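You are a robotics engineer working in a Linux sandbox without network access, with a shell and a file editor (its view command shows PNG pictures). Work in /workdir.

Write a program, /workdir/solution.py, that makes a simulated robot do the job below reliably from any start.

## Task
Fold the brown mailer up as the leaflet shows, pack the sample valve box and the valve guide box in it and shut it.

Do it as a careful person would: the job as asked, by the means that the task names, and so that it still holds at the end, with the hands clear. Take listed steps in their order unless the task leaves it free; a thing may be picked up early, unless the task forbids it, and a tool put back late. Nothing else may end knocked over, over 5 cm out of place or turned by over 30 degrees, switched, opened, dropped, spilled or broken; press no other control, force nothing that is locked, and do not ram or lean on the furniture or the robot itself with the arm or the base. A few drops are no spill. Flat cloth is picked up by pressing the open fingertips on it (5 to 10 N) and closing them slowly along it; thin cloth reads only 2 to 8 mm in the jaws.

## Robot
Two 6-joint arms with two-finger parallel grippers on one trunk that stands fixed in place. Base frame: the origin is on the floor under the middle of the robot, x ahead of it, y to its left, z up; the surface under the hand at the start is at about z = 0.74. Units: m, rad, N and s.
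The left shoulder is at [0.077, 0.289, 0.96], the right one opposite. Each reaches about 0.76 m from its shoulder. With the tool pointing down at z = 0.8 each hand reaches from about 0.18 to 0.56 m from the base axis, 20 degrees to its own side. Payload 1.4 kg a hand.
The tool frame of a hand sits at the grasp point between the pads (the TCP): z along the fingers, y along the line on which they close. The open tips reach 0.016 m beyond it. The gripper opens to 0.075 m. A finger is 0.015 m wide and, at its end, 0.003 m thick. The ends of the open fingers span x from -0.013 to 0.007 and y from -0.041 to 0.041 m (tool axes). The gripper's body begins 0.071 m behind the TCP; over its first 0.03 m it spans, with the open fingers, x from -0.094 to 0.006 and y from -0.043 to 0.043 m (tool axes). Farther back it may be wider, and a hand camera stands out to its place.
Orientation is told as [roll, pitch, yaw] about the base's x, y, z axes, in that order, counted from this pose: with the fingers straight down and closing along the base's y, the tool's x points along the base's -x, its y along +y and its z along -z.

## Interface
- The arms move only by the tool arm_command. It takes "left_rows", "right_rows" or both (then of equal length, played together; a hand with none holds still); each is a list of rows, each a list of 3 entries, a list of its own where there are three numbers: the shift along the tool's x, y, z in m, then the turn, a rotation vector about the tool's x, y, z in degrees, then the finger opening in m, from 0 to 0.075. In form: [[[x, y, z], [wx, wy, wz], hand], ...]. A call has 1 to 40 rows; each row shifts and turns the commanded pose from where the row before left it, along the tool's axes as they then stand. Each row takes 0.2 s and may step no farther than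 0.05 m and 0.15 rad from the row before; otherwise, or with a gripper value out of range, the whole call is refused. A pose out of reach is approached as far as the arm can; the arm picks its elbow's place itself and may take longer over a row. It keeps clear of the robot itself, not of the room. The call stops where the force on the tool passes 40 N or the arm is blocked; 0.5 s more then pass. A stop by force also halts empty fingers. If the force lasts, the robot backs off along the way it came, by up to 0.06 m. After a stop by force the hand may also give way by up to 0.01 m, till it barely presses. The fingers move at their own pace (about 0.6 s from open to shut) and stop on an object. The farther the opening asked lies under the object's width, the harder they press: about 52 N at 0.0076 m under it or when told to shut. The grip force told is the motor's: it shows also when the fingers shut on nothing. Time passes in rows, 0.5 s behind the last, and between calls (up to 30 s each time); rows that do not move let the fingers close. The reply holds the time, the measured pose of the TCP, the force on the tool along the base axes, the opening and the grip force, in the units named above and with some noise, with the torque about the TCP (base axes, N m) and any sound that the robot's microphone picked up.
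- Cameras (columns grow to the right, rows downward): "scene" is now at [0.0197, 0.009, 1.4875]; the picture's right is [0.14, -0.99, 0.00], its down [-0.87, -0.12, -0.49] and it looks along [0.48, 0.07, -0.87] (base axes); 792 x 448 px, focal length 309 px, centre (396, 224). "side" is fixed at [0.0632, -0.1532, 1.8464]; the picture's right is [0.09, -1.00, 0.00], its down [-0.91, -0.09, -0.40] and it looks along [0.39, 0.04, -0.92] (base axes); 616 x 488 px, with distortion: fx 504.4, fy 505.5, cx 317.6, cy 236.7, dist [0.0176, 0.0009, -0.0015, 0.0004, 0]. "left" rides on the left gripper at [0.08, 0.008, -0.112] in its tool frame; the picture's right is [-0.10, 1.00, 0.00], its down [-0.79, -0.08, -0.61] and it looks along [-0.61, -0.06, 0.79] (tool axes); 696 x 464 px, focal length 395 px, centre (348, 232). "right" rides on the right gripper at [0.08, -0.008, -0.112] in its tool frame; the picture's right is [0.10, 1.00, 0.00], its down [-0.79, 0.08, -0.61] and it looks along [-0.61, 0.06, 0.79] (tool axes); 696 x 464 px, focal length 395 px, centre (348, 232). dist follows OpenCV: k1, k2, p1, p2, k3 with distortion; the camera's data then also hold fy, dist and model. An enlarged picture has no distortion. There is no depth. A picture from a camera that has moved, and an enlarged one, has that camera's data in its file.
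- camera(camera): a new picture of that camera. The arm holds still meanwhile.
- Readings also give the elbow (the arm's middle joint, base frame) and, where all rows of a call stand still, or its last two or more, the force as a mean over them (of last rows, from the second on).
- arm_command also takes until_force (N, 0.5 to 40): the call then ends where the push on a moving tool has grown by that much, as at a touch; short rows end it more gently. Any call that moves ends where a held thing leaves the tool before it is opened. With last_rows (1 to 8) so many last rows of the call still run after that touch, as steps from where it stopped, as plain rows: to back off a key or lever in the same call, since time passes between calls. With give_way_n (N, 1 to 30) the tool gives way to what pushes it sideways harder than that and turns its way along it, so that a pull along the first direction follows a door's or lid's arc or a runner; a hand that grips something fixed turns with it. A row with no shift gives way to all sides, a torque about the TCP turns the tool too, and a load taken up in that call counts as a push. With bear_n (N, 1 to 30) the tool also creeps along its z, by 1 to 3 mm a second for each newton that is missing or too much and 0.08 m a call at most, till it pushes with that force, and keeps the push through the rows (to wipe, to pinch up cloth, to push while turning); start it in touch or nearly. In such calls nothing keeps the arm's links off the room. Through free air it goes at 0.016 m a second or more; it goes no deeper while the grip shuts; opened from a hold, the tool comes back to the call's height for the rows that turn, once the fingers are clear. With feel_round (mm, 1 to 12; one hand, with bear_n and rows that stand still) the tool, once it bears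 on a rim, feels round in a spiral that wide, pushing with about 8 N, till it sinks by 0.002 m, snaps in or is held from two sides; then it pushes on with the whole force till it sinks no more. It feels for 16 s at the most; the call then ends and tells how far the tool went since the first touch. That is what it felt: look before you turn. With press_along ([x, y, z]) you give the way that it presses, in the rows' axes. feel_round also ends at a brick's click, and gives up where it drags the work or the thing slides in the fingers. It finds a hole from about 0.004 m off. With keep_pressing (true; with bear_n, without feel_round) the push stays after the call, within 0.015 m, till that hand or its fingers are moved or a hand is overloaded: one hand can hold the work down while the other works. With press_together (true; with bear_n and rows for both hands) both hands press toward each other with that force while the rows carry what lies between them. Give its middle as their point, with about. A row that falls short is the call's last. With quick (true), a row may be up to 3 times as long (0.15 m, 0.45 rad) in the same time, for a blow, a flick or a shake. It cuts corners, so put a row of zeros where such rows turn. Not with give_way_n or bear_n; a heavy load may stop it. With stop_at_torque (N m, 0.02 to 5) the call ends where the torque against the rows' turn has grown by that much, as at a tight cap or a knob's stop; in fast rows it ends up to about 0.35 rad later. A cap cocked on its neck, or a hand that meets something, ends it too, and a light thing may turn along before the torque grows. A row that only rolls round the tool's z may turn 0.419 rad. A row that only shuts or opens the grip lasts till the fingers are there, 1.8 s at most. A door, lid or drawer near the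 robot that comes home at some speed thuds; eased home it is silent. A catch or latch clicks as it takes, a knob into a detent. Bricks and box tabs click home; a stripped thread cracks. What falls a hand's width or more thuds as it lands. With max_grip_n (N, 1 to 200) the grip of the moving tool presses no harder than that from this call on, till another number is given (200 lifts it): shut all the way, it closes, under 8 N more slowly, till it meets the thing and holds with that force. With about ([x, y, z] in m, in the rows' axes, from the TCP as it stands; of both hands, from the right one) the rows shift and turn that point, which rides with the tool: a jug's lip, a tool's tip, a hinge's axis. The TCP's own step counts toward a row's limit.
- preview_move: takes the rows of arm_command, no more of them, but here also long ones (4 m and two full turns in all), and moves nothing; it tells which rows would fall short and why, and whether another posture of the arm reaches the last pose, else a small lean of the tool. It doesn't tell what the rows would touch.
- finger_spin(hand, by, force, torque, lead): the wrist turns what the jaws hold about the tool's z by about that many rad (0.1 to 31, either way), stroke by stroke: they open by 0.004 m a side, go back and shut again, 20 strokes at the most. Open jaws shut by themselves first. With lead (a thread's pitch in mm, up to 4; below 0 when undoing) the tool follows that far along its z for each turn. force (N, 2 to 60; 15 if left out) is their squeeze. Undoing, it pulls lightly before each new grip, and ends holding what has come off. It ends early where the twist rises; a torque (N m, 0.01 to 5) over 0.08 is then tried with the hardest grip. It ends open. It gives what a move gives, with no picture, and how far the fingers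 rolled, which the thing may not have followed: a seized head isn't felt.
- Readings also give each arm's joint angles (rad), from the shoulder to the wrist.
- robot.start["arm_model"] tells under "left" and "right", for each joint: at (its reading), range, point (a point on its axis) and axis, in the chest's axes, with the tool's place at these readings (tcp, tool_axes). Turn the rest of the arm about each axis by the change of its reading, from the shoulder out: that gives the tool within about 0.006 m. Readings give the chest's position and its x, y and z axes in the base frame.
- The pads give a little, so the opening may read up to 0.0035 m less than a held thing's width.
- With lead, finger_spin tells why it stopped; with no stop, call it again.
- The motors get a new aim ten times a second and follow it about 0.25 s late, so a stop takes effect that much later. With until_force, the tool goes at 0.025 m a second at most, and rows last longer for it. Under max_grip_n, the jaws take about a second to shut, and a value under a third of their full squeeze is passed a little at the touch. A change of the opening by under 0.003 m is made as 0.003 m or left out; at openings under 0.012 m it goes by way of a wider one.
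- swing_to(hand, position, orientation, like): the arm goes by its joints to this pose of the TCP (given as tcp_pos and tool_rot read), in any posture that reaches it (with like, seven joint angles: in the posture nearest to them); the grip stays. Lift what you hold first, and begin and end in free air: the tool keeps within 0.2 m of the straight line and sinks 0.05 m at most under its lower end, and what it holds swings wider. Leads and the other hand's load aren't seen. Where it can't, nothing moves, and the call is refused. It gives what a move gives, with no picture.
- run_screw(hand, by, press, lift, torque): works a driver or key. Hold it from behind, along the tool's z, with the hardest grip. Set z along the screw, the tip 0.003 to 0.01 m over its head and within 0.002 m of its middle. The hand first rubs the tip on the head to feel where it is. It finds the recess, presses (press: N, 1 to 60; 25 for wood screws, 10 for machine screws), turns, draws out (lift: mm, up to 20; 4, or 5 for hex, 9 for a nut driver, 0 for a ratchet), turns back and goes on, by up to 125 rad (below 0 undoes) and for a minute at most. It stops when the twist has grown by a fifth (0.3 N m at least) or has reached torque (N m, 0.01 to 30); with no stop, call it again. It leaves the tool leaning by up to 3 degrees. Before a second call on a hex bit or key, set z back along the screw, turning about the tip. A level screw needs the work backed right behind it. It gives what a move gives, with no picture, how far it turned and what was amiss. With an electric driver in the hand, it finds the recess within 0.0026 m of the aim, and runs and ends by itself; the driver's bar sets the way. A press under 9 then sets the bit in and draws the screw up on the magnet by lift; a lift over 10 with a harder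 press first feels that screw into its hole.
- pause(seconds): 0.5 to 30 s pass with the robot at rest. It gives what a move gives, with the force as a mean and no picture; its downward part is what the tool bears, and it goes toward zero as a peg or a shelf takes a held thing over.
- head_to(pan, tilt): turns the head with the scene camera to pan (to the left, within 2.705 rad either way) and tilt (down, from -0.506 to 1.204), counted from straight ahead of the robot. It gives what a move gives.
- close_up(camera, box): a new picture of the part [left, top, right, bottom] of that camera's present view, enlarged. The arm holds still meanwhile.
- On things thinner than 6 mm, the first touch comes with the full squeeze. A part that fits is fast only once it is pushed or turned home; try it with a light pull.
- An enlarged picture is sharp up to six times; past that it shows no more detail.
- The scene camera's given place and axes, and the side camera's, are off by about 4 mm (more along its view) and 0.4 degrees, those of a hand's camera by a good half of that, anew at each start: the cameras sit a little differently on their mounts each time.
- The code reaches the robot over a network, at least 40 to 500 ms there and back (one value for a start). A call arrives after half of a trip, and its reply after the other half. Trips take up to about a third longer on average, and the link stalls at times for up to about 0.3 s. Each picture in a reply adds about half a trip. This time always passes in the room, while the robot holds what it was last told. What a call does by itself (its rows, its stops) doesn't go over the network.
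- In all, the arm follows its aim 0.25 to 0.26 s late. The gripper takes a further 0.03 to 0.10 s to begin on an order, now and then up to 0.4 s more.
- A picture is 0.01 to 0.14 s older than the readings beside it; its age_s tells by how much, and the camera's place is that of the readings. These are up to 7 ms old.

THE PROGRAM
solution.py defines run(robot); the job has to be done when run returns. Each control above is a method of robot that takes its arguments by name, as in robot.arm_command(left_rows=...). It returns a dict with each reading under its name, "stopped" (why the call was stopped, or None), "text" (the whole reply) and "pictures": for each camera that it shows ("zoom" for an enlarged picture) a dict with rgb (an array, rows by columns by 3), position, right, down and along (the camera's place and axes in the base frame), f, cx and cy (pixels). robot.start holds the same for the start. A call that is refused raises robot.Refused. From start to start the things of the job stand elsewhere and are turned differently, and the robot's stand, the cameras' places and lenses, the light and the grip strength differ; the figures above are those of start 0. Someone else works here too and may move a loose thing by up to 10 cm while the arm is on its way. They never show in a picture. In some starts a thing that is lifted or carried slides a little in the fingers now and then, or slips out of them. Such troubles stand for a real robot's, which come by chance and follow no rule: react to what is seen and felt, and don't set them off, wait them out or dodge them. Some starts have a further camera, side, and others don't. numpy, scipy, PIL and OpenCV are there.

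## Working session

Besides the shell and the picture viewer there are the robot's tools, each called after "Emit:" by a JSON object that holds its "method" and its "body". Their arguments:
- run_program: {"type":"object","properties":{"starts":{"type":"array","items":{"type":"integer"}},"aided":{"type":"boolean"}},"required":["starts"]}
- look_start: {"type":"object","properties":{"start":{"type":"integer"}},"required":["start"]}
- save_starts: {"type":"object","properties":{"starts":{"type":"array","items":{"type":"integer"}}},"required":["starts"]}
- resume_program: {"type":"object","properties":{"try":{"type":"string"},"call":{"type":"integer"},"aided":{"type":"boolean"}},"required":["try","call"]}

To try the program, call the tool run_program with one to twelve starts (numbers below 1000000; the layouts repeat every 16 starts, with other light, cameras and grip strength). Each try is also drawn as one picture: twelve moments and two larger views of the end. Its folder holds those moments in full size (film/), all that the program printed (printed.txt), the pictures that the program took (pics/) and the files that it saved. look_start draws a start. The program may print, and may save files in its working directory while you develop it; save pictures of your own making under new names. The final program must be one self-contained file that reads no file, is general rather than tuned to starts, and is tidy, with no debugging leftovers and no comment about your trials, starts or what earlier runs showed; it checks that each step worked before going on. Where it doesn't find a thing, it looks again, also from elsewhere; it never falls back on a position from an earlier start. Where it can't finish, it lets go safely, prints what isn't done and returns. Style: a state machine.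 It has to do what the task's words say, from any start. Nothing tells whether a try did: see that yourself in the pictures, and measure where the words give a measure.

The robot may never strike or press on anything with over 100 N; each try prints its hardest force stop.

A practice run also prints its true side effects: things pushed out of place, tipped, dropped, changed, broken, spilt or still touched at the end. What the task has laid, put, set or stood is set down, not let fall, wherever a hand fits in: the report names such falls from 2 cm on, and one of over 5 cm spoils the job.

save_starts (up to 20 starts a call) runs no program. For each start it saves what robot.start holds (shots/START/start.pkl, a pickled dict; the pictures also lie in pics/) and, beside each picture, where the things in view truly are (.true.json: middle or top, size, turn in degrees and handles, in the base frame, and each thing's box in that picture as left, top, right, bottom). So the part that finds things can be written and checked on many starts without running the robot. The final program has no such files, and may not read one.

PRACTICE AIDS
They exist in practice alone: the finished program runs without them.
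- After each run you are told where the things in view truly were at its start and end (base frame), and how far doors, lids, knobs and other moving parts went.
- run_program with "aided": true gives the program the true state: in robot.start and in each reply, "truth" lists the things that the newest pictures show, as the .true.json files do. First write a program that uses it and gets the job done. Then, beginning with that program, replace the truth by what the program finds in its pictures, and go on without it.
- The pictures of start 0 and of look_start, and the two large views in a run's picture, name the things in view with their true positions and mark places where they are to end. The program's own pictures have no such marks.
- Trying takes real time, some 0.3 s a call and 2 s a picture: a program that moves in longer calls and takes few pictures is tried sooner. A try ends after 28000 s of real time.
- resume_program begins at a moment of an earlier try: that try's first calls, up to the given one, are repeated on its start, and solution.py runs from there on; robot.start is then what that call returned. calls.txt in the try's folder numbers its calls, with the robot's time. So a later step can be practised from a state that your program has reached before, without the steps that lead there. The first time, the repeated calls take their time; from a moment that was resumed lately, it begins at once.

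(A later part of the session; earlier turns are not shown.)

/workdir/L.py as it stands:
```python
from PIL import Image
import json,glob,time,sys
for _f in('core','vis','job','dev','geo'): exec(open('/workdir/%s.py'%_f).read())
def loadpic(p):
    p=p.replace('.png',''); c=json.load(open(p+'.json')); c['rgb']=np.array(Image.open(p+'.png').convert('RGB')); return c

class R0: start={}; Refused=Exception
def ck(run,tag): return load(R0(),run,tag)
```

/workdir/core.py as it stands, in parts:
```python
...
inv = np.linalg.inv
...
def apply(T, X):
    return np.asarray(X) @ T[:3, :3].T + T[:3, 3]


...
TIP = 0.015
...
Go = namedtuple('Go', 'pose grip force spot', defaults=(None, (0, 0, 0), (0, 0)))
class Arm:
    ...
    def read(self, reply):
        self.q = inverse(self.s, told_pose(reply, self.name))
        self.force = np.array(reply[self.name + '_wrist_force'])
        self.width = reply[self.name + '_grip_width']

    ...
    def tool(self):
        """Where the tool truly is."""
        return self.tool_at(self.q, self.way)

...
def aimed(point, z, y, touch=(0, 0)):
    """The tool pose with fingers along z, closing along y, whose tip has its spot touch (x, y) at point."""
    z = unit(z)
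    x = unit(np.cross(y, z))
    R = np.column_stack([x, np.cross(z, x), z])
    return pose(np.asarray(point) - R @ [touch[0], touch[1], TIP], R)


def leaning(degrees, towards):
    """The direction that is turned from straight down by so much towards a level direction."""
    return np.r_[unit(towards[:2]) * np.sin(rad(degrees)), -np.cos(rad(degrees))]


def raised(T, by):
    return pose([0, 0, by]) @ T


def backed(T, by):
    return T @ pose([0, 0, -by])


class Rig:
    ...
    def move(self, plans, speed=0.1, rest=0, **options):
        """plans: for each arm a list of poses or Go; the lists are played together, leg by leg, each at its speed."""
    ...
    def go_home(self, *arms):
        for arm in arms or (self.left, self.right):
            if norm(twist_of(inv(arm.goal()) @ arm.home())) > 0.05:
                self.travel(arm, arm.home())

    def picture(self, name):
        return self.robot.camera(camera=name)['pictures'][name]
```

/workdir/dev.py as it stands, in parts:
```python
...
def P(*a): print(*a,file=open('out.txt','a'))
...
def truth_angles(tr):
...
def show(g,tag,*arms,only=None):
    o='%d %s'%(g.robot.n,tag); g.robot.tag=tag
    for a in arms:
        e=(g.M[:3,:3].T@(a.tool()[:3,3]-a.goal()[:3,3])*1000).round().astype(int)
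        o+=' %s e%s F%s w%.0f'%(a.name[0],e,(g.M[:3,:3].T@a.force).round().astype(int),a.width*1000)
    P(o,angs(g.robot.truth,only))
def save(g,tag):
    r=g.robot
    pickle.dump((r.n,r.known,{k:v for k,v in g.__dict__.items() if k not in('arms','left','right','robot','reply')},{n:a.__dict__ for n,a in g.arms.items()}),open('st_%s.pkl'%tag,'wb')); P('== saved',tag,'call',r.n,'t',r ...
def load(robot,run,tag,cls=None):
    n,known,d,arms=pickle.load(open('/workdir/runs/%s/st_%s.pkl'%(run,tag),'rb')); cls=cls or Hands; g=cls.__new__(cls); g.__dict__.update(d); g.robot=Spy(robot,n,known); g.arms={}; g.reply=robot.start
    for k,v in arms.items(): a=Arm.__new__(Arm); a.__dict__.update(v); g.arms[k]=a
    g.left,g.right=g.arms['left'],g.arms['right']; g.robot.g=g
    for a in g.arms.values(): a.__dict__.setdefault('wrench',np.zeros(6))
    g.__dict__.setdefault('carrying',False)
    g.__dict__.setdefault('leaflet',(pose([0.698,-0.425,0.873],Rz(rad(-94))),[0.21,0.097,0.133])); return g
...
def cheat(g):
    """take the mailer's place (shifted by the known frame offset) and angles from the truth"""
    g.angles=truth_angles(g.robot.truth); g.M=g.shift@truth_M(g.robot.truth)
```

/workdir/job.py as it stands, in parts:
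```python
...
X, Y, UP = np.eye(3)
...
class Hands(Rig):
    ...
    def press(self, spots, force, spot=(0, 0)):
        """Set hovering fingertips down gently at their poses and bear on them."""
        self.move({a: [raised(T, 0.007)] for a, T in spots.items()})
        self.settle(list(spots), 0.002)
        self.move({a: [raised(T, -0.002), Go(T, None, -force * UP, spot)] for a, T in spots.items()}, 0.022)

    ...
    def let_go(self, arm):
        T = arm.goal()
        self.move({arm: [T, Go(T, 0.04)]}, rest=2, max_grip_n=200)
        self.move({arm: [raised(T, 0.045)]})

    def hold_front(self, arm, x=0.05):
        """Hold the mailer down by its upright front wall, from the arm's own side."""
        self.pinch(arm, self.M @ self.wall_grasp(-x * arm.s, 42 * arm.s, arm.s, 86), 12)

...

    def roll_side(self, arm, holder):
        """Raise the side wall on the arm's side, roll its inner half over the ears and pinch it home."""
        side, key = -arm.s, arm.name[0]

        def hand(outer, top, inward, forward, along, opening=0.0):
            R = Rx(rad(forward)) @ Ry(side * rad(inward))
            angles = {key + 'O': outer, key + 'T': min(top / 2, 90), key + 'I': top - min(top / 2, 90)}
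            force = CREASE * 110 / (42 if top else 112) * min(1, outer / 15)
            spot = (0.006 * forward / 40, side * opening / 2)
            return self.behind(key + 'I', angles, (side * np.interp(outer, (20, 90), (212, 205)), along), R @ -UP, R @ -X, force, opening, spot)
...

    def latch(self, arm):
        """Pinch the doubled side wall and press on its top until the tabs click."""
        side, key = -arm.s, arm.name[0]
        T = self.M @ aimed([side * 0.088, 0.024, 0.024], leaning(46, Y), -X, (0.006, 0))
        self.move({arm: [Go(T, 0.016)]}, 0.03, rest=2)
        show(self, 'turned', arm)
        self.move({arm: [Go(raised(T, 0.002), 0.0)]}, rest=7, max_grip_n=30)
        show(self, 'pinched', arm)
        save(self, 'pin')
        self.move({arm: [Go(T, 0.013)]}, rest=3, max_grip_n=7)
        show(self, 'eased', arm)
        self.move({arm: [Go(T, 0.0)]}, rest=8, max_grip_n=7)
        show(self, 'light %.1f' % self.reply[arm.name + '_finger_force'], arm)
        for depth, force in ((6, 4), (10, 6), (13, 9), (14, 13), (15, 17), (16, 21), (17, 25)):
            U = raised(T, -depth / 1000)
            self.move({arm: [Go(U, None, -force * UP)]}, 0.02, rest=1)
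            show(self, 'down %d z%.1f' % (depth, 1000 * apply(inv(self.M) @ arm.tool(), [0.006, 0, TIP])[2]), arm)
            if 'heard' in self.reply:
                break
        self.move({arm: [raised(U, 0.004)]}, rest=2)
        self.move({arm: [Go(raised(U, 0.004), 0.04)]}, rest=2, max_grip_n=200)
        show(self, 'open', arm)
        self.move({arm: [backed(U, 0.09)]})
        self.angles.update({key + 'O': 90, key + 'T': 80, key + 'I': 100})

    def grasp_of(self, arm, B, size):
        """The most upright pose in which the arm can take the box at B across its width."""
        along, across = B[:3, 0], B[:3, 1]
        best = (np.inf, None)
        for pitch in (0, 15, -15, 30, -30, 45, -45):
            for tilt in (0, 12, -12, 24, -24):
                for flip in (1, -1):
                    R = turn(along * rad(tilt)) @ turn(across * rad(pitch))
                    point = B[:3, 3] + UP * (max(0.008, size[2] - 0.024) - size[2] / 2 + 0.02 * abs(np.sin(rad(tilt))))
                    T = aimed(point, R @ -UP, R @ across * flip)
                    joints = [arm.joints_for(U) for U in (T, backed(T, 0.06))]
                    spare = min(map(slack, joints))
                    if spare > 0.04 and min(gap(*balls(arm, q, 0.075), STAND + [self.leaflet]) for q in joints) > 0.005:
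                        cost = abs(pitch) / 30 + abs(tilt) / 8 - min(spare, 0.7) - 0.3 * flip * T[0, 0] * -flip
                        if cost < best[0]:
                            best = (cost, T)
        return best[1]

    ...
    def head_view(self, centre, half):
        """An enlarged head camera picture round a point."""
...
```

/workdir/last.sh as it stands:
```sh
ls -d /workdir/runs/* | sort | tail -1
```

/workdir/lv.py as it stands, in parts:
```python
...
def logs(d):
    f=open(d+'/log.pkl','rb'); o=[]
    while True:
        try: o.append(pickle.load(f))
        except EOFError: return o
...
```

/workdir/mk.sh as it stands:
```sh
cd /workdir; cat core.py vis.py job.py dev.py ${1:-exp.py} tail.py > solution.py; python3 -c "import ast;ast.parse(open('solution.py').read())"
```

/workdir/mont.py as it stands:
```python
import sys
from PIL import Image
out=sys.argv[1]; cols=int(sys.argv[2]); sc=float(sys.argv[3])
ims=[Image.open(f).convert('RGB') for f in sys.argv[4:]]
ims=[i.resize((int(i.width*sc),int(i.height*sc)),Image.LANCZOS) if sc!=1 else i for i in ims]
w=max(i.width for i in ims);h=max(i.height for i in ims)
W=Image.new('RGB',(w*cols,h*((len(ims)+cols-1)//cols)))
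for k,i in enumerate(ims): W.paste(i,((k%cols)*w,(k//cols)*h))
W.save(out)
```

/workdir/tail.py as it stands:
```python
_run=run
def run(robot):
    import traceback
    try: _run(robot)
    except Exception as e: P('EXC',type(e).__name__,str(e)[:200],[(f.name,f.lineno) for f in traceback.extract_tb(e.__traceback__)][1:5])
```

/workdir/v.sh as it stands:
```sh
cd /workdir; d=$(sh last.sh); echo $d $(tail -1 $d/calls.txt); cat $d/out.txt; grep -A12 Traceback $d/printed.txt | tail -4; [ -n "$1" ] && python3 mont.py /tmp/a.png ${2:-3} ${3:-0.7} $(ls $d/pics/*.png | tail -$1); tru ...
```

```bash
cd /workdir; sh v.sh 1 1 1.2
```

```text
/workdir/runs/042_start13 322 861.3 s arm_command
292 home B=88 F=88 T=19 lBE=96 lFE=90 rBE=90 rFE=90 rI=99 rO=90 rT=80 M(375 4 0)-87/0
[ 0.376  0.003 -1.543] [ 0.375  0.008 -1.508]
== saved R2 call 292 t 801.0
297 held r e[ 2 -1 -3] F[-1  0 12] w3 B=88 F=88 T=19 lBE=96 lFE=90 rBE=90 rFE=90 rI=99 rO=90 rT=80 M(374 6 3)-86/2
298 tilted l e[-3  0 -3] F[ 0 -1 -1] w40 r e[ 1  0 -1] F[-2  0  0] w3 B=88 F=88 T=19 lBE=96 lFE=90 rBE=90 rFE=90 rI=99 rO=90 rT=80 M(375 2 10)-86/5
305 wedged l e[-6  5 -1] F[-4  1  2] w0 r e[ 7 -1 -4] F[ 4  0 19] w3 B=88 F=88 T=19 lBE=96 lFE=90 lO=2 rBE=90 rFE=90 rI=99 rO=90 rT=80 M(376 -1 1)-87/1
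306 risen l e[0 0 0] F[-1  1  0] w0 r e[ 7 -1 -4] F[ 3 -1 20] w3 B=88 F=88 T=19 lBE=96 lFE=90 lI=6 lO=81 lT=7 rBE=90 rFE=90 rI=99 rO=90 rT=80 M(376 -1 1)-87/1
307 over l e[-8 -3 -4] F[-2 -2  4] w0 r e[ 7  0 -4] F[ 2  0 19] w3 B=88 F=88 T=19 lBE=96 lFE=90 lI=12 lO=90 lT=63 rBE=90 rFE=90 rI=99 rO=90 rT=80 M(376 -1 1)-87/0
308 open l e[ 2 -4 -3] F[2 0 2] w56 r e[ 7  0 -4] F[ 3 -1 21] w3 B=88 F=88 T=19 lBE=96 lFE=90 lI=10 lO=87 lT=71 rBE=90 rFE=90 rI=99 rO=90 rT=80 M(376 -1 1)-87/0
309 astride l e[-3 -9 -3] F[ 0 -3  6] w53 r e[ 7  0 -4] F[ 3 -1 21] w3 B=88 F=88 T=19 lBE=101 lFE=90 lI=50 lO=85 lT=70 rBE=90 rFE=90 rI=99 rO=90 rT=80 M(376 -1 0)-87/0
310 closing l e[ 3 -5  2] F[ 0 -7 13] w15 r e[ 6  0 -4] F[ 4 -1 20] w3 B=90 F=87 T=19 lBE=90 lFE=90 lI=95 lO=90 lT=75 rBE=90 rFE=90 rI=99 rO=90 rT=80 M(376 -1 0)-87/0
  ~ 311 stopped in row 1 (left hand) the held thing left the tool; the commanded pose is now the measured o
312 turned l e[ 0 -3  0] F[2 0 1] w15 B=88 F=87 T=19 lBE=90 lFE=90 lI=101 lO=90 lT=78 rBE=90 rFE=90 rI=99 rO=90 rT=80 M(376 0 1)-87/1
313 pinched l e[ 2 -2 -1] F[2 1 0] w9 B=88 F=87 T=19 lBE=90 lFE=90 lI=101 lO=90 lT=79 rBE=90 rFE=90 rI=99 rO=90 rT=80 M(376 0 2)-87/1
== saved pin call 313 t 847.5
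314 eased l e[ 1 -2  0] F[ 1 -1  1] w13 B=88 F=87 T=19 lBE=90 lFE=90 lI=100 lO=90 lT=79 rBE=90 rFE=90 rI=99 rO=90 rT=80 M(376 0 2)-87/1
315 light 30.1 l e[ 1 -2  0] F[ 1 -1  2] w9 B=88 F=87 T=19 lBE=90 lFE=90 lI=101 lO=90 lT=79 rBE=90 rFE=90 rI=99 rO=90 rT=80 M(376 0 2)-87/1
316 down 6 z21.5 l e[ 2 -3  4] F[1 0 7] w9 B=88 F=86 T=19 lBE=90 lFE=90 lI=101 lO=90 lT=79 rBE=90 rFE=90 rI=99 rO=90 rT=80 M(376 0 1)-87/0
317 down 10 z20.0 l e[ 3 -3  6] F[-1 -4 13] w9 B=88 F=86 T=19 lBE=90 lFE=90 lI=101 lO=90 lT=79 rBE=90 rFE=90 rI=99 rO=90 rT=80 M(376 0 0)-87/0
318 down 13 z18.3 l e[ 4 -4  7] F[-1 -7 19] w9 B=88 F=86 T=19 lBE=90 lFE=90 lI=101 lO=90 lT=80 rBE=90 rFE=90 rI=99 rO=90 rT=80 M(376 0 0)-87/0
  ~ 319 heard click, click
319 down 14 z15.6 l e[ 4 -6  6] F[-1 -6 24] w9 B=88 F=86 T=19 lBE=90 lFE=90 lI=100 lO=90 lT=80 rBE=90 rFE=90 rI=99 rO=90 rT=80 M(376 0 0)-87/0
321 open l e[-1  2  8] F[ 0 -1  1] w40 B=89 F=89 T=19 lBE=90 lFE=90 lI=100 lO=90 lT=80 rBE=90 rFE=90 rI=99 rO=90 rT=80 M(376 0 3)-87/3
EXC Stuck a move was cut short: row 5 (row 5: the arm would meet the robot's body; short by 0.013 m and 0.0 rad) [('run', 1049), ('roll_side', 847), ('latch', 871), ('move', 359)]
```

```bash
cd /workdir; python3 - <<'E'
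exec(open('lv.py').read().split("if __name__")[0])
for d in ('runs/042_start13','runs/041_start13'):
  for e in logs(d):
    if e['n']>=308 or '041' in d: print(e['n'],[(h[0],round(v[1]*1000,1),v[4]) for h,v in e['hands'].items()],e['t'])
E
tail -14 runs/042_start13/calls.txt; ls runs/042_start13
```

```text
308 [('l', 56.3, 0.2), ('r', 2.6, 34.8)] 838.2
309 [('l', 53.2, 0.4), ('r', 2.6, 35.3)] 840.3
310 [('l', 15.4, 18.7), ('r', 2.6, 34.6)] 842.5
311 [('l', 15.2, 0.1), ('r', 2.6, 34.6)] 843.5
312 [('l', 15.2, 0.2), ('r', 2.6, 35.3)] 845.2
313 [('l', 8.8, 38.3), ('r', 2.6, 35.1)] 847.5
314 [('l', 12.8, 0.5), ('r', 2.6, 35.1)] 849.0
315 [('l', 8.8, 30.1), ('r', 2.6, 34.8)] 851.9
316 [('l', 8.8, 30.8), ('r', 2.6, 35.1)] 853.1
317 [('l', 8.8, 29.9), ('r', 2.6, 35.7)] 854.2
318 [('l', 8.8, 30.5), ('r', 2.6, 35.1)] 855.3
319 [('l', 8.8, 30.4), ('r', 2.6, 34.7)] 856.4
320 [('l', 8.8, 30.5), ('r', 2.6, 35.2)] 858.1
321 [('l', 39.8, 0.0), ('r', 2.6, 34.5)] 859.6
322 [('l', 39.8, 0.0), ('r', 2.6, 34.6)] 861.3
275 [('l', 2.9, 32.8), ('r', 14.7, 0.6)] 765.1
276 [('l', 2.9, 32.6), ('r', 8.8, 30.9)] 767.4
277 [('l', 2.9, 32.3), ('r', 8.8, 30.8)] 768.7
278 [('l', 2.9, 32.6), ('r', 8.8, 30.4)] 770.0
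279 [('l', 2.9, 32.5), ('r', 8.8, 30.5)] 771.1
280 [('l', 2.9, 32.4), ('r', 8.8, 30.1)] 772.2
281 [('l', 2.9, 32.9), ('r', 8.8, 30.5)] 773.3
282 [('l', 2.9, 32.2), ('r', 8.8, 30.7)] 774.4
283 [('l', 2.9, 32.8), ('r', 8.8, 31.0)] 775.5
284 [('l', 2.9, 33.1), ('r', 8.8, 31.6)] 776.6
285 [('l', 2.9, 32.5), ('r', 39.8, 0.4)] 779.1
286 [('l', 2.9, 32.5), ('r', 39.8, 0.1)] 780.6
309 840.3 s arm_command
310 842.5 s arm_command
311 843.5 s arm_command
312 845.2 s arm_command
313 847.5 s arm_command
314 849.0 s arm_command
315 851.9 s arm_command
316 853.1 s arm_command
317 854.2 s arm_command
318 855.3 s arm_command
319 856.4 s arm_command
320 858.1 s arm_command
321 859.6 s arm_command
322 861.3 s arm_command
calls.txt
film
film.png
log.pkl
out.txt
pics
printed.txt
solution.py
st_R2.pkl
st_pin.pkl
```

```bash
cd /workdir; cat > exp.py <<'E'
def run(robot):
    g=load(robot,'042_start13','pin'); L,R=g.left,g.right
    a=L; side=-1
    def sh(tag): show(g,tag+' z%.1f f%.0f'%(1000*apply(inv(g.M)@a.tool(),[0.006,0,TIP])[2],g.reply['left_finger_force']),a,only=[]); P('     ',{k:round(v,1) for k,v in truth_angles(g.robot.truth).items() if k in('lO','lT','lI')})
    T=g.M@aimed([side*0.088,0.024,0.024],leaning(46,Y),-X,(0.006,0))
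    g.move({a:[Go(T,0.0105)]},rest=5,max_grip_n=200); sh('eased')
    for z,f in ((6,2),(10,3),(13,6),(14,10),(15,14),(15,18),(15,22),(15,26),(15,29)):
        U=raised(T,-z/1000)
        g.move({a:[Go(U,None,-f*UP)]},0.02,rest=1); sh('down%d'%z)
    g.move({a:[raised(U,0.004)]},rest=2); sh('unloaded')
    g.move({a:[Go(raised(U,0.004),0.04)]},rest=2); sh('open')
    g.move({a:[raised(U,0.07)]}); sh('away')
    g.go_home(L); g.let_go(R); g.go_home(R); g.picture('scene'); show(g,'home'); cheat(g); save(g,'W')
    g.head_view(apply(g.M,[0,0,0.06]),0.2)
E
sh mk.sh
```

```text
(no output)
```

Emit:
{"method": "resume_program", "body": {"try": "042_start13", "call": 313, "aided": true}}

```text
start 13: the program ran to its end; ended at 858 s after 9 calls; force stops 0; side effects: sample box front is still touched; sample box left inner is still touched; sample box left roll is still touched; picture: runs/043_start13/film.png
truly, at the start (base frame, m): brown mailer middle [0.356, -0.043, 0.741], turned -91.0 degrees; sample valve box middle [0.353, 0.221, 0.757], turned -167.0 degrees; brown mailer inside top [0.36, -0.043, 0.743], turned -91.0 degrees; valve guide box middle [0.416, -0.375, 0.75], turned 103.0 degrees; brown mailer left front ear middle [0.27, 0.073, 0.741], turned to -0.0 degrees (shut 90.0, open 0.0); brown mailer left outer wall middle [0.357, 0.082, 0.741], turned to -0.0 degrees (shut 90.0, open 0.0); brown mailer left wall top middle [0.357, 0.117, 0.741], turned to 0.0 degrees (shut 90.0, open 0.0); brown mailer left inner wall middle [0.358, 0.151, 0.741], turned to 0.0 degrees (shut 90.0, open 0.0); brown mailer right front ear middle [0.268, -0.157, 0.741], turned to -0.0 degrees (shut 90.0, open 0.0); brown mailer right outer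 wall middle [0.354, -0.168, 0.741], turned to -0.0 degrees (shut 90.0, open 0.0); brown mailer right wall top middle [0.354, -0.203, 0.741], turned to 0.0 degrees (shut 90.0, open 0.0); brown mailer front wall middle [0.268, -0.042, 0.741], turned to 0.0 degrees (shut 90.0, open 0.0); brown mailer right inner wall middle [0.354, -0.237, 0.741], turned to 0.0 degrees (shut 90.0, open 0.0); brown mailer left back ear middle [0.444, 0.071, 0.741], turned to 0.0 degrees (shut 90.0, open 0.0); brown mailer right back ear middle [0.441, -0.159, 0.741], turned to 0.0 degrees (shut 90.0, open 0.0); brown mailer back wall middle [0.444, -0.044, 0.741], turned to -0.0 degrees (shut 90.0, open 0.0)
truly, at the end (base frame, m): brown mailer middle [0.376, 0.0, 0.742], turned -87.0 degrees; sample valve box middle [0.529, 0.435, 0.757], turned 158.0 degrees; brown mailer inside top [0.38, 0.0, 0.744], turned -87.0 degrees; valve guide box middle [0.386, -0.476, 0.75], turned 179.0 degrees; brown mailer left outer wall middle [0.371, 0.094, 0.774], turned to 89.6 degrees (shut 90.0, open 0.0); brown mailer left inner wall middle [0.371, 0.087, 0.774], turned to 89.6 degrees (shut 90.0, open 0.0); brown mailer left back ear middle [0.403, 0.092, 0.773], turned to 89.5 degrees (shut 90.0, open 0.0); brown mailer left wall top middle [0.371, 0.09, 0.805], turned to 90.1 degrees (shut 90.0, open 0.0); brown mailer left front ear middle [0.338, 0.088, 0.773], turned to 89.5 degrees (shut 90.0, open 0.0); brown mailer front wall middle [0.318, -0.003, 0.773], turned to 86.9 degrees (shut 90.0, open 0.0); brown mailer right front ear middle [0.347, -0.092, 0.773], turned to 89.5 degrees (shut 90.0, open 0.0); brown mailer right wall top middle [0.38, -0.09, 0.806], turned to 80.1 degrees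 (shut 90.0, open 0.0); brown mailer right inner wall middle [0.38, -0.086, 0.775], turned to 99.2 degrees (shut 90.0, open 0.0); brown mailer right outer wall middle [0.381, -0.093, 0.774], turned to 89.6 degrees (shut 90.0, open 0.0); brown mailer back wall middle [0.433, 0.003, 0.774], turned to 89.3 degrees (shut 90.0, open 0.0); brown mailer right back ear middle [0.412, -0.088, 0.773], turned to 89.5 degrees (shut 90.0, open 0.0)
truly, parts that move: brown mailer left front ear turns from 90 (shut) to 0 (open) degrees: -0 at the start, -0 to 90.5 on the way, 89.5 at the end; brown mailer left outer wall turns from 90 (shut) to 0 (open) degrees: -0 at the start, -0 to 90.4 on the way, 89.6 at the end; brown mailer left wall top turns from 90 (shut) to 0 (open) degrees: 0 at the start, 0 to 90.1 on the way, 90.1 at the end; brown mailer left inner wall turns from 90 (shut) to 0 (open) degrees: 0 at the start, 0 to 102.2 on the way, 89.6 at the end; brown mailer right front ear turns from 90 (shut) to 0 (open) degrees: -0 at the start, -0 to 89.5 on the way, 89.5 at the end; brown mailer right outer wall turns from 90 (shut) to 0 (open) degrees: -0 at the start, -0 to 89.6 on the way, 89.6 at the end; brown mailer right wall top turns from 90 (shut) to 0 (open) degrees: 0 at the start, 0 to 80.1 on the way, 80.1 at the end; brown mailer front wall turns from 90 (shut) to 0 (open) degrees: 0 at the start, 0 to 88.2 on the way, 86.9 at the end
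```

```bash
cd /workdir; sh v.sh 1 1 1.2
```

```text
/workdir/runs/043_start13 322 858.2 s arm_command
314 eased z24.8 f0 l e[ 1 -2  1] F[1 0 1] w11 M(376 0 2)-87/1
      {'lO': 89.6, 'lT': 79.2, 'lI': 100.2}
  ~ 315 heard click, click
315 down6 z17.8 f1 l e[ 2 -4  0] F[1 1 2] w11 M(376 0 3)-87/2
      {'lO': 89.7, 'lT': 79.2, 'lI': 99.9}
316 down10 z11.7 f0 l e[ 1 -6 -2] F[ 1 -1  5] w11 M(376 0 3)-87/2
      {'lO': 89.7, 'lT': 79.2, 'lI': 99.6}
317 down13 z10.5 f0 l e[ 2 -6  0] F[0 0 8] w11 M(376 0 3)-87/2
      {'lO': 89.7, 'lT': 79.2, 'lI': 99.6}
318 down14 z8.5 f0 l e[ 3 -8 -1] F[ 1  0 14] w11 M(376 0 3)-87/2
      {'lO': 89.6, 'lT': 79.2, 'lI': 95.8}
319 down15 z5.6 f0 l e[  3 -10  -3] F[ 2  0 18] w11 M(376 0 2)-87/2
      {'lO': 89.6, 'lT': 79.2, 'lI': 89.9}
320 down15 z2.7 f0 l e[  2 -12  -6] F[ 2  0 20] w11 M(376 0 1)-87/1
      {'lO': 89.6, 'lT': 79.2, 'lI': 89.7}
321 down15 z-1.4 f0 l e[  2 -15 -10] F[ 3  2 24] w11 M(376 0 1)-87/1
      {'lO': 89.6, 'lT': 79.2, 'lI': 89.6}
EXC Stuck a move was cut short: row 1 (row 1: the arm would meet the robot's body; short by 0.026 m and 0.087 rad) [('run', 1052), ('move', 359), ('follow', 334)]ls: cannot access '/workdir/runs/043_start13/pics/*.png': No such file or directory
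Traceback (most recent call last):
  File "/workdir/mont.py", line 6, in <module>
    w=max(i.width for i in ims);h=max(i.height for i in ims)
ValueError: max() iterable argument is empty
```

View /tmp/a.png

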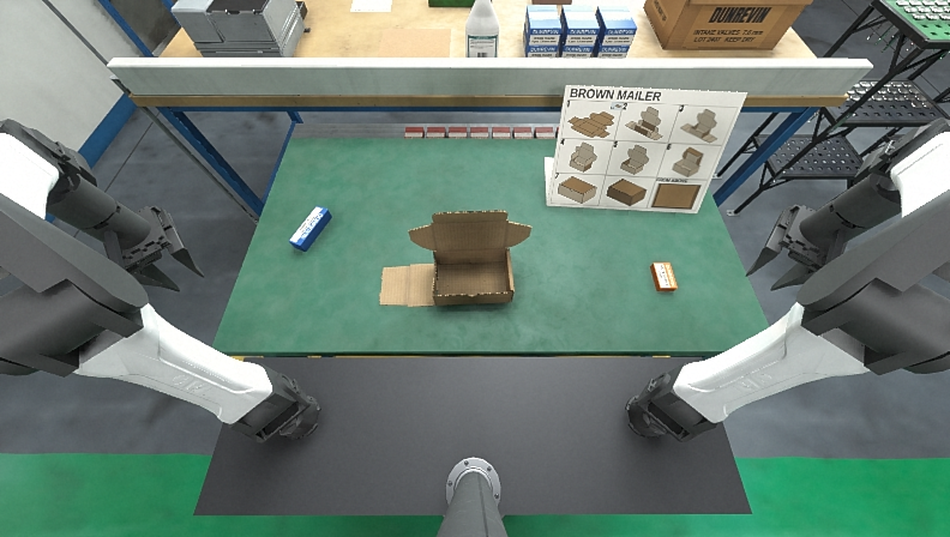

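```bash
cd /workdir
python3 - <<'E'
s=open('job.py').read()
a=s.index("    def latch(self, arm):")
b=s.index("    def grasp_of(")
s=s[:a]+'''    def latch(self, arm):
        """Pinch the doubled side wall and press on its top with the palm, until the tabs click."""
        side, key = -arm.s, arm.name[0]
        T = self.M @ aimed([side * 0.089, 0.024, 0.024], leaning(46, Y), -X, (0.006, 0))
        self.move({arm: [Go(T, 0.016)]}, 0.03, rest=2)
        show(self, 'turned', arm)
        self.move({arm: [Go(raised(T, 0.002), 0.0)]}, rest=7, max_grip_n=30)
        show(self, 'pinched', arm)
        self.move({arm: [Go(T, 0.0083)]}, rest=7, max_grip_n=200)
        show(self, 'light %.1f' % self.reply[arm.name + '_finger_force'], arm)
        for depth, force in ((10, 5), (13, 10), (14, 15), (15, 20)):
            U = raised(T, -depth / 1000)
            self.move({arm: [Go(U, None, -force * UP)]}, 0.02, rest=1)
            show(self, 'down %d z%.1f' % (depth, 1000 * apply(inv(self.M) @ arm.tool(), [0.006, 0, TIP])[2]), arm)
        self.move({arm: [raised(U, 0.004)]}, rest=2)
        self.move({arm: [Go(raised(U, 0.004), 0.03)]}, rest=2)
        show(self, 'open', arm)
        self.move({arm: [raised(U, 0.08)]})
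        self.angles.update({key + 'O': 90, key + 'T': 90, key + 'I': 90})

'''+s[b:]
open('job.py','w').write(s)
E
cat > exp.py <<'E'
def run(robot):
    g=load(robot,'036_start13','G'); L,R=g.left,g.right
    for a,h in((R,L),(L,R)):
        g.hold_front(h,0.03); show(g,'held',h)
        g.roll_side(a,h)
        g.go_home(a); g.let_go(h); g.go_home(h); g.picture('scene'); show(g,'home'); cheat(g); save(g,'W'+a.name[0])
    g.head_view(apply(g.M,[0,0,0.06]),0.2)
E
sed -i "s/^        show(self, '\(tilted\|wedged\|risen\|open\)', arm, holder)$//" job.py; python3 - <<'E'
import re
s=open('/workdir/job.py').read()
a=s.index("    def roll_side"); b=s.index("    def latch")
s=s[:a]+re.sub(r'\n\n(?=        )','\n',s[a:b]).replace(", arm, holder)\n        self.move",", arm)\n        self.move").replace("aimed","aimed")+s[b:]
open('/workdir/job.py','w').write(s)
E
sed -n '/def roll_side/,/def latch/p' job.py; sh mk.sh; python3 fake.py 13
```

```text
    def roll_side(self, arm, holder):
        """Raise the side wall on the arm's side, roll its inner half over the ears and pinch it home."""
        side, key = -arm.s, arm.name[0]
        def hand(outer, top, inward, forward, along, opening=0.0):
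            R = Rx(rad(forward)) @ Ry(side * rad(inward))
            angles = {key + 'O': outer, key + 'T': min(top / 2, 90), key + 'I': top - min(top / 2, 90)}
            force = CREASE * 110 / (42 if top else 112) * min(1, outer / 15)
            spot = (0.006 * forward / 40, side * opening / 2)
            return self.behind(key + 'I', angles, (side * np.interp(outer, (20, 90), (212, 205)), along), R @ -UP, R @ -X, force, opening, spot)
        rise = [hand(a, 0, np.interp(a, (30, 90), (52, 35)), np.interp(a, (20, 90), (0, 25)), -30) for a in steps(0, 90, 10)]
        over = [hand(90, a, np.interp(a, (0, 70), (35, 0)), np.interp(a, (0, 60), (25, 40)), np.interp(a, (0, 80), (-30, 0)))
                for a in steps(10, 80, 10)]
        astride = [hand(90, a, 0, 40, np.interp(a, (80, 155), (0, 20)), w / 1000) for a, w in ((80, 56), (95, 58), (115, 52), (135, 42), (155, 28), (172, 15))]
        held = holder.goal()
        edge = self.M @ pose([-side * 0.093, 0, 0])
        self.move({holder: [held, edge @ pose([0, 0, 0], Ry(-side * rad(5.5))) @ inv(edge) @ held]}, 0.05)
        self.wedge(arm, rise[0].pose, side * X)
        self.move({holder: [held, Go(held, None, -16 * UP)]}, 0.05)
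        self.move({arm: rise})
        self.move({arm: over}, 0.08)
        show(self, 'over', arm)
        self.move({arm: astride[:1]}, 0.025)
        self.move({arm: astride[1:3]}, 0.025)
        show(self, 'astride', arm)
        self.move({arm: astride[3:]}, 0.025)
        show(self, 'closing', arm, holder)
        self.latch(arm)

    def latch(self, arm):
dry run ok
```

Emit:
{"method": "resume_program", "body": {"try": "036_start13", "call": 254, "aided": true}}

```text
start 13: the program ran to its end; ended at 868 s after 73 calls; force stops 0; side effects: none; picture: runs/044_start13/film.png
truly, at the start (base frame, m): brown mailer middle [0.356, -0.043, 0.741], turned -91.0 degrees; sample valve box middle [0.353, 0.221, 0.757], turned -167.0 degrees; brown mailer inside top [0.36, -0.043, 0.743], turned -91.0 degrees; valve guide box middle [0.416, -0.375, 0.75], turned 103.0 degrees; brown mailer left front ear middle [0.27, 0.073, 0.741], turned to -0.0 degrees (shut 90.0, open 0.0); brown mailer left outer wall middle [0.357, 0.082, 0.741], turned to -0.0 degrees (shut 90.0, open 0.0); brown mailer left wall top middle [0.357, 0.117, 0.741], turned to 0.0 degrees (shut 90.0, open 0.0); brown mailer left inner wall middle [0.358, 0.151, 0.741], turned to 0.0 degrees (shut 90.0, open 0.0); brown mailer right front ear middle [0.268, -0.157, 0.741], turned to -0.0 degrees (shut 90.0, open 0.0); brown mailer right outer wall middle [0.354, -0.168, 0.741], turned to -0.0 degrees (shut 90.0, open 0.0); brown mailer right wall top middle [0.354, -0.203, 0.741], turned to 0.0 degrees (shut 90.0, open 0.0); brown mailer front wall middle [0.268, -0.042, 0.741], turned to 0.0 degrees (shut 90.0, open 0.0); brown mailer right inner wall middle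 [0.354, -0.237, 0.741], turned to 0.0 degrees (shut 90.0, open 0.0); brown mailer left back ear middle [0.444, 0.071, 0.741], turned to 0.0 degrees (shut 90.0, open 0.0); brown mailer right back ear middle [0.441, -0.159, 0.741], turned to 0.0 degrees (shut 90.0, open 0.0); brown mailer back wall middle [0.444, -0.044, 0.741], turned to -0.0 degrees (shut 90.0, open 0.0)
truly, at the end (base frame, m): brown mailer middle [0.379, 0.0, 0.741], turned -88.0 degrees; sample valve box middle [0.529, 0.435, 0.757], turned 158.0 degrees; brown mailer inside top [0.383, 0.001, 0.743], turned -88.0 degrees; valve guide box middle [0.386, -0.476, 0.75], turned 179.0 degrees; brown mailer left wall top middle [0.374, 0.133, 0.794], turned to 43.8 degrees (shut 90.0, open 0.0); brown mailer right wall top middle [0.384, -0.132, 0.794], turned to 43.2 degrees (shut 90.0, open 0.0); brown mailer left inner wall middle [0.375, 0.103, 0.808], turned to 64.8 degrees (shut 90.0, open 0.0); brown mailer left lid wing middle [0.445, 0.108, 0.859], turned to 0.1 degrees (shut 90.0, open 0.0)
truly, parts that move: brown mailer left front ear turns from 90 (shut) to 0 (open) degrees: -0 at the start, -0 to 99.2 on the way, 88.8 at the end; brown mailer left outer wall turns from 90 (shut) to 0 (open) degrees: -0 at the start, -0 to 90.9 on the way, 51.4 at the end; brown mailer left wall top turns from 90 (shut) to 0 (open) degrees: 0 at the start, 0 to 75 on the way, 43.8 at the end; brown mailer left inner wall turns from 90 (shut) to 0 (open) degrees: 0 at the start, 0 to 110.5 on the way, 64.8 at the end; brown mailer right front ear turns from 90 (shut) to 0 (open) degrees: -0 at the start, -0 to 93.1 on the way, 89.4 at the end; brown mailer right outer wall turns from 90 (shut) to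 0 (open) degrees: -0 at the start, -0 to 90.5 on the way, 51.1 at the end; brown mailer right wall top turns from 90 (shut) to 0 (open) degrees: 0 at the start, -0.2 to 76.3 on the way, 43.2 at the end; brown mailer front wall turns from 90 (shut) to 0 (open) degrees: 0 at the start, 0 to 86.2 on the way, 84.4 at the end
```

```bash
cd /workdir; sh v.sh 1 1 1.0 | cut -c1-170
```

```text
/workdir/runs/044_start13 327 867.7 s close_up
261 held l e[-5 -8 -6] F[2 1 9] w3 B=84 F=86 T=19 lBE=96 lFE=91 rBE=96 rFE=92 M(372 -1 1)-89/0
270 over r e[ 2 -5 -6] F[1 0 2] w0 B=83 F=86 T=19 lBE=96 lFE=90 rBE=96 rFE=93 rI=12 rO=90 rT=69 M(373 1 0)-89/0
272 astride r e[-3 -9 -3] F[ 0 -3  5] w52 B=86 F=86 T=19 lBE=96 lFE=90 rBE=113 rFE=93 rI=50 rO=90 rT=62 M(373 1 0)-89/0
273 closing r e[ 1 -3 -1] F[-2 -5  9] w16 l e[-7 -7 -7] F[ 1 -1 16] w3 B=85 F=86 T=19 lBE=96 lFE=90 rBE=92 rFE=92 rI=97 rO=90 rT=73 M(373 2 0)-88/0
274 turned r e[-2 -4 -2] F[ 0 -3  4] w15 B=84 F=86 T=19 lBE=96 lFE=90 rBE=90 rFE=90 rI=99 rO=89 rT=73 M(373 2 0)-88/0
275 pinched r e[ 0 -4 -4] F[-1 -1 -2] w9 B=84 F=86 T=19 lBE=96 lFE=90 rBE=90 rFE=90 rI=111 rO=90 rT=69 M(374 2 0)-88/0
276 light 36.6 r e[ 0 -4 -2] F[ 0 -3  4] w9 B=84 F=86 T=19 lBE=96 lFE=90 rBE=90 rFE=90 rI=111 rO=90 rT=69 M(374 2 1)-88/0
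277 down 10 z20.1 r e[ 0 -4  6] F[ 1 -7 17] w9 B=84 F=86 T=19 lBE=96 lFE=90 rBE=90 rFE=90 rI=111 rO=90 rT=69 M(374 2 0)-88/0
278 down 13 z18.6 r e[ 1 -5  8] F[  3 -11  25] w9 B=84 F=86 T=19 lBE=96 lFE=90 rBE=90 rFE=90 rI=111 rO=90 rT=69 M(374 2 0)-88/0
279 down 14 z13.6 r e[ 2 -8  4] F[ 2 -8 26] w9 B=84 F=86 T=19 lBE=96 lFE=90 rBE=90 rFE=90 rI=111 rO=90 rT=69 M(374 2 0)-88/0
280 down 15 z11.8 r e[ 4 -9  3] F[  3 -12  34] w9 B=84 F=86 T=19 lBE=96 lFE=90 rBE=90 rFE=90 rI=110 rO=90 rT=70 M(374 2 0)-88/0
282 open r e[ 3 -1  8] F[ 0 -1  1] w30 B=84 F=86 T=19 lBE=96 lFE=90 rBE=90 rFE=90 rI=109 rO=90 rT=69 M(374 2 1)-88/0
288 home B=84 F=86 T=19 lBE=96 lFE=90 rBE=88 rFE=89 rI=65 rO=52 rT=43 M(374 2 0)-88/0
== saved Wr call 288 t 787.2
294 held r e[ 2  2 -1] F[-2 -1  9] w3 B=83 F=86 T=19 lBE=96 lFE=90 rBE=88 rFE=89 rI=65 rO=52 rT=43 M(377 2 1)-87/0
305 over l e[-6 -4 -5] F[-1 -2  4] w0 B=83 F=86 T=19 lBE=96 lFE=95 lI=12 lO=91 lT=66 rBE=88 rFE=89 rI=65 rO=51 rT=43 M(378 -1 0)-88/0
307 astride l e[  3 -11  -1] F[ 2 -4  6] w52 B=87 F=86 T=19 lBE=118 lFE=99 lI=41 lO=91 lT=68 rBE=88 rFE=89 rI=65 rO=51 rT=43 M(378 0 0)-88/0
308 closing l e[-1 -6  1] F[-2 -7 12] w13 r e[ 3  2 -1] F[ 2  0 19] w3 B=86 F=86 T=19 lBE=91 lFE=91 lI=103 lO=90 lT=70 rBE=88 rFE=89 rI=65 rO=51 rT=43 M(379 0 1)-88/0
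  ~ 309 stopped in row 1 (left hand) the held thing left the tool; the commanded pose is now the measured o
310 turned l e[ 3 -2 -1] F[0 0 1] w15 B=84 F=85 T=19 lBE=89 lFE=89 lI=101 lO=89 lT=72 rBE=88 rFE=89 rI=65 rO=51 rT=43 M(379 1 1)-88/0
311 pinched l e[ 2 -2 -2] F[ 0  2 -3] w9 B=84 F=85 T=19 lBE=90 lFE=90 lI=110 lO=90 lT=70 rBE=88 rFE=89 rI=65 rO=51 rT=43 M(379 0 1)-88/0
312 light 39.0 l e[ 1 -2 -1] F[1 1 2] w9 B=84 F=85 T=19 lBE=90 lFE=90 lI=110 lO=90 lT=70 rBE=88 rFE=89 rI=65 rO=51 rT=43 M(379 0 1)-88/0
313 down 10 z20.3 l e[ 1 -3  6] F[-1 -5 15] w9 B=84 F=84 T=19 lBE=90 lFE=90 lI=110 lO=90 lT=70 rBE=88 rFE=89 rI=65 rO=51 rT=43 M(379 0 0)-88/0
314 down 13 z18.8 l e[ 3 -5  8] F[-2 -6 21] w9 B=84 F=84 T=19 lBE=90 lFE=90 lI=110 lO=90 lT=70 rBE=88 rFE=89 rI=65 rO=51 rT=43 M(379 0 0)-88/0
315 down 14 z12.3 l e[ 1 -9  3] F[-1 -7 25] w9 B=84 F=84 T=19 lBE=90 lFE=90 lI=110 lO=90 lT=70 rBE=88 rFE=89 rI=65 rO=51 rT=43 M(379 0 0)-88/0
316 down 15 z9.8 l e[  1 -12   1] F[-1 -7 31] w9 B=84 F=84 T=19 lBE=90 lFE=90 lI=110 lO=90 lT=70 rBE=88 rFE=89 rI=65 rO=51 rT=43 M(379 0 0)-88/0
318 open l e[ 0 -1  8] F[ 1 -1  1] w30 B=84 F=84 T=19 lBE=89 lFE=89 lI=99 lO=89 lT=68 rBE=88 rFE=89 rI=65 rO=51 rT=43 M(379 0 1)-88/0
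326 home B=83 F=84 T=19 lBE=88 lFE=89 lI=65 lO=51 lT=44 rBE=88 rFE=89 rI=65 rO=51 rT=43 M(379 0 0)-88/0
== saved Wl call 326 t 867.2
```

View /tmp/a.png

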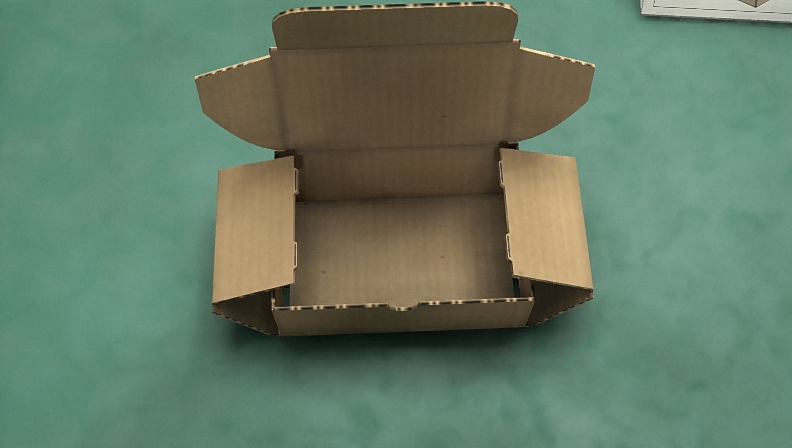

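```bash
cd /workdir; python3 - <<'E'
s=open('job.py').read()
a=s.index("    def latch(self, arm):")
b=s.index("    def grasp_of(")
s=s[:a]+'''    def latch(self, arm):
        """Press on the doubled side wall's top with the palm and shut the fingers on it, until the tabs click."""
        side, key = -arm.s, arm.name[0]
        def sh(tag): show(self, '%s z%.1f f%.0f' % (tag, 1000 * apply(inv(self.M) @ arm.tool(), [0.006, 0, TIP])[2], self.reply[arm.name + '_finger_force']), arm, only=['B', 'F'] + [key + k for k in 'OTI'])
        T = self.M @ aimed([side * 0.088, 0.024, 0.024], leaning(46, Y), -X, (0.006, 0))
        self.move({arm: [Go(T, 0.017)]}, 0.03, rest=2)
        sh('turned')
        save(self, 'turned' + key)
        U = raised(T, -0.012)
        self.move({arm: [Go(U, None, -4 * UP), Go(U, None, -11 * UP)]}, 0.02, rest=1)
        sh('palm')
        for w in (13.5, 10, 0, 12):
            self.move({arm: [Go(U, w / 1000, -11 * UP)]}, rest=4)
            sh('w%d' % w)
            if 'heard' in self.reply:
                break
        self.move({arm: [Go(U, 0.013, -11 * UP), Go(raised(U, -0.002), None, -18 * UP)]}, 0.02, rest=2)
        sh('home')
        self.move({arm: [raised(U, 0.004)]}, rest=2)
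        self.move({arm: [Go(raised(U, 0.004), 0.03)]}, rest=2)
        sh('open')
        self.move({arm: [raised(U, 0.08)]})
        self.angles.update({key + 'O': 90, key + 'T': 90, key + 'I': 90})

'''+s[b:]
s=s.replace("        show(self, 'over', arm)\n","").replace("        show(self, 'astride', arm)\n","").replace("show(self, 'closing', arm, holder)","show(self, 'closing', arm)")
open('job.py','w').write(s)
E
sh mk.sh; python3 fake.py 13
```

```text
dry run ok
```

Emit:
{"method": "resume_program", "body": {"try": "036_start13", "call": 254, "aided": true}}

```text
start 13: the program ran to its end; ended at 867 s after 68 calls; force stops 0; side effects: none; picture: runs/045_start13/film.png
truly, at the start (base frame, m): brown mailer middle [0.356, -0.043, 0.741], turned -91.0 degrees; sample valve box middle [0.353, 0.221, 0.757], turned -167.0 degrees; brown mailer inside top [0.36, -0.043, 0.743], turned -91.0 degrees; valve guide box middle [0.416, -0.375, 0.75], turned 103.0 degrees; brown mailer left front ear middle [0.27, 0.073, 0.741], turned to -0.0 degrees (shut 90.0, open 0.0); brown mailer left outer wall middle [0.357, 0.082, 0.741], turned to -0.0 degrees (shut 90.0, open 0.0); brown mailer left wall top middle [0.357, 0.117, 0.741], turned to 0.0 degrees (shut 90.0, open 0.0); brown mailer left inner wall middle [0.358, 0.151, 0.741], turned to 0.0 degrees (shut 90.0, open 0.0); brown mailer right front ear middle [0.268, -0.157, 0.741], turned to -0.0 degrees (shut 90.0, open 0.0); brown mailer right outer wall middle [0.354, -0.168, 0.741], turned to -0.0 degrees (shut 90.0, open 0.0); brown mailer right wall top middle [0.354, -0.203, 0.741], turned to 0.0 degrees (shut 90.0, open 0.0); brown mailer front wall middle [0.268, -0.042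, 0.741], turned to 0.0 degrees (shut 90.0, open 0.0); brown mailer right inner wall middle [0.354, -0.237, 0.741], turned to 0.0 degrees (shut 90.0, open 0.0); brown mailer left back ear middle [0.444, 0.071, 0.741], turned to 0.0 degrees (shut 90.0, open 0.0); brown mailer right back ear middle [0.441, -0.159, 0.741], turned to 0.0 degrees (shut 90.0, open 0.0); brown mailer back wall middle [0.444, -0.044, 0.741], turned to -0.0 degrees (shut 90.0, open 0.0)
truly, at the end (base frame, m): brown mailer middle [0.373, -0.001, 0.741], turned -88.0 degrees; sample valve box middle [0.529, 0.435, 0.757], turned 158.0 degrees; brown mailer inside top [0.377, -0.001, 0.743], turned -88.0 degrees; valve guide box middle [0.386, -0.476, 0.75], turned 179.0 degrees; brown mailer left wall top middle [0.369, 0.131, 0.794], turned to 46.2 degrees (shut 90.0, open 0.0); brown mailer left lid wing middle [0.43, 0.106, 0.86], turned to 0.1 degrees (shut 90.0, open 0.0); brown mailer left inner wall middle [0.369, 0.101, 0.807], turned to 64.1 degrees (shut 90.0, open 0.0); brown mailer right lid wing middle [0.436, -0.104, 0.86], turned to 1.3 degrees (shut 90.0, open 0.0)
truly, parts that move: brown mailer left front ear turns from 90 (shut) to 0 (open) degrees: -0 at the start, -0 to 90.9 on the way, 88.9 at the end; brown mailer left outer wall turns from 90 (shut) to 0 (open) degrees: -0 at the start, -0 to 90.4 on the way, 51.6 at the end; brown mailer left wall top turns from 90 (shut) to 0 (open) degrees: 0 at the start, 0 to 75.3 on the way, 46.2 at the end; brown mailer left inner wall turns from 90 (shut) to 0 (open) degrees: 0 at the start, 0 to 109.7 on the way, 64.1 at the end; brown mailer right front ear turns from 90 (shut) to 0 (open) degrees: -0 at the start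, -0 to 95.5 on the way, 89.5 at the end; brown mailer right outer wall turns from 90 (shut) to 0 (open) degrees: -0 at the start, -0 to 90.7 on the way, 89.5 at the end; brown mailer right wall top turns from 90 (shut) to 0 (open) degrees: 0 at the start, -0.2 to 89 on the way, 88.9 at the end; brown mailer front wall turns from 90 (shut) to 0 (open) degrees: 0 at the start, 0 to 87.9 on the way, 87.9 at the end
```

```bash
cd /workdir; sh v.sh | cut -c1-170
```

```text
/workdir/runs/045_start13 322 866.8 s close_up
261 held l e[-2 -2 -2] F[ 3  0 10] w3 B=83 F=86 T=19 lBE=96 lFE=91 rBE=97 rFE=92 M(378 0 1)-89/0
272 closing r e[ 1 -2 -3] F[-3 -1  3] w15 B=84 F=86 T=19 lBE=96 lFE=90 rBE=89 rFE=89 rI=102 rO=89 rT=72 M(376 4 0)-88/0
273 turned z22.5 f0 r e[-5  0 -1] F[-1 -1  0] w18 B=84 F=86 rI=98 rO=89 rT=72 M(376 4 1)-88/0
== saved turnedr call 273 t 756.6
274 palm z10.3 f1 r e[-3 -3 -2] F[ 1  1 17] w18 B=84 F=86 rI=97 rO=89 rT=75 M(376 4 0)-88/0
275 w13 z10.1 f21 r e[-3 -3 -2] F[ 1 -1 22] w15 B=84 F=86 rI=102 rO=90 rT=71 M(376 4 1)-88/0
  ~ 276 heard click, click
  ~ 276 stopped in row 3 (right hand) the held thing left the tool; the commanded pose is now the measured o
277 w10 z8.6 f0 r e[-1 -4 -3] F[-1  2  9] w10 B=88 F=86 rI=95 rO=90 rT=85 M(377 4 1)-88/0
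278 w0 z8.8 f51 r e[-2 -4 -3] F[ 0  2 13] w9 B=88 F=86 rI=95 rO=90 rT=85 M(377 4 1)-88/0
279 w12 z7.8 f0 r e[-3 -5 -4] F[-1  2 14] w11 B=88 F=86 rI=92 rO=90 rT=87 M(377 4 1)-88/0
280 home z4.4 f0 r e[ 0 -8 -5] F[ 0  1 25] w12 B=88 F=86 rI=91 rO=90 rT=89 M(377 4 0)-88/0
282 open z11.8 f0 r e[-2 -3 -4] F[ 0  0 -1] w30 B=88 F=87 rI=90 rO=90 rT=89 M(377 4 1)-88/1
290 home B=88 F=88 T=19 lBE=96 lFE=90 rBE=90 rFE=90 rI=90 rO=90 rT=89 M(376 3 0)-88/0
== saved Wr call 290 t 791.1
294 held r e[ 4 -2 -6] F[-1  0 14] w3 B=88 F=88 T=19 lBE=96 lFE=90 rBE=90 rFE=90 rI=90 rO=90 rT=89 M(374 4 1)-88/1
306 closing l e[ 2 -5  2] F[ 1 -9 13] w15 B=89 F=88 T=19 lBE=90 lFE=90 lI=96 lO=90 lT=74 rBE=90 rFE=90 rI=90 rO=90 rT=89 M(372 -1 0)-88/0
307 turned z22.9 f1 l e[ 1 -1 -1] F[1 0 1] w16 B=87 F=87 lI=109 lO=90 lT=69 M(373 -1 1)-88/0
== saved turnedl call 307 t 833.5
308 palm z9.3 f1 l e[ 2 -7 -2] F[ 1 -1 16] w16 B=87 F=87 lI=109 lO=90 lT=70 M(373 -1 0)-88/0
309 w13 z9.2 f5 l e[ 3 -7 -3] F[-1 -1 17] w14 B=87 F=87 lI=110 lO=90 lT=69 M(373 -1 0)-88/0
310 w10 z9.1 f6 l e[ 5 -7 -3] F[-2  0 17] w11 B=87 F=87 lI=110 lO=90 lT=69 M(373 -1 0)-88/0
311 w0 z9.1 f57 l e[ 4 -7 -3] F[ 2 -1 14] w9 B=87 F=87 lI=109 lO=90 lT=72 M(373 -1 0)-88/0
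312 w12 z9.2 f1 l e[ 3 -7 -3] F[-2 -1 19] w12 B=88 F=87 lI=109 lO=90 lT=69 M(373 -1 0)-88/0
313 home z3.8 f1 l e[  2 -12  -6] F[ 0 -1 23] w12 B=88 F=87 lI=109 lO=90 lT=70 M(373 -1 0)-88/0
315 open z14.3 f1 l e[ 2 -3 -2] F[ 1  1 -2] w30 B=88 F=88 lI=103 lO=89 lT=67 M(373 -1 1)-88/0
321 home B=88 F=88 T=19 lBE=89 lFE=89 lI=64 lO=52 lT=46 rBE=90 rFE=90 rI=90 rO=90 rT=89 M(373 -1 0)-88/0
== saved Wl call 321 t 866.3
```

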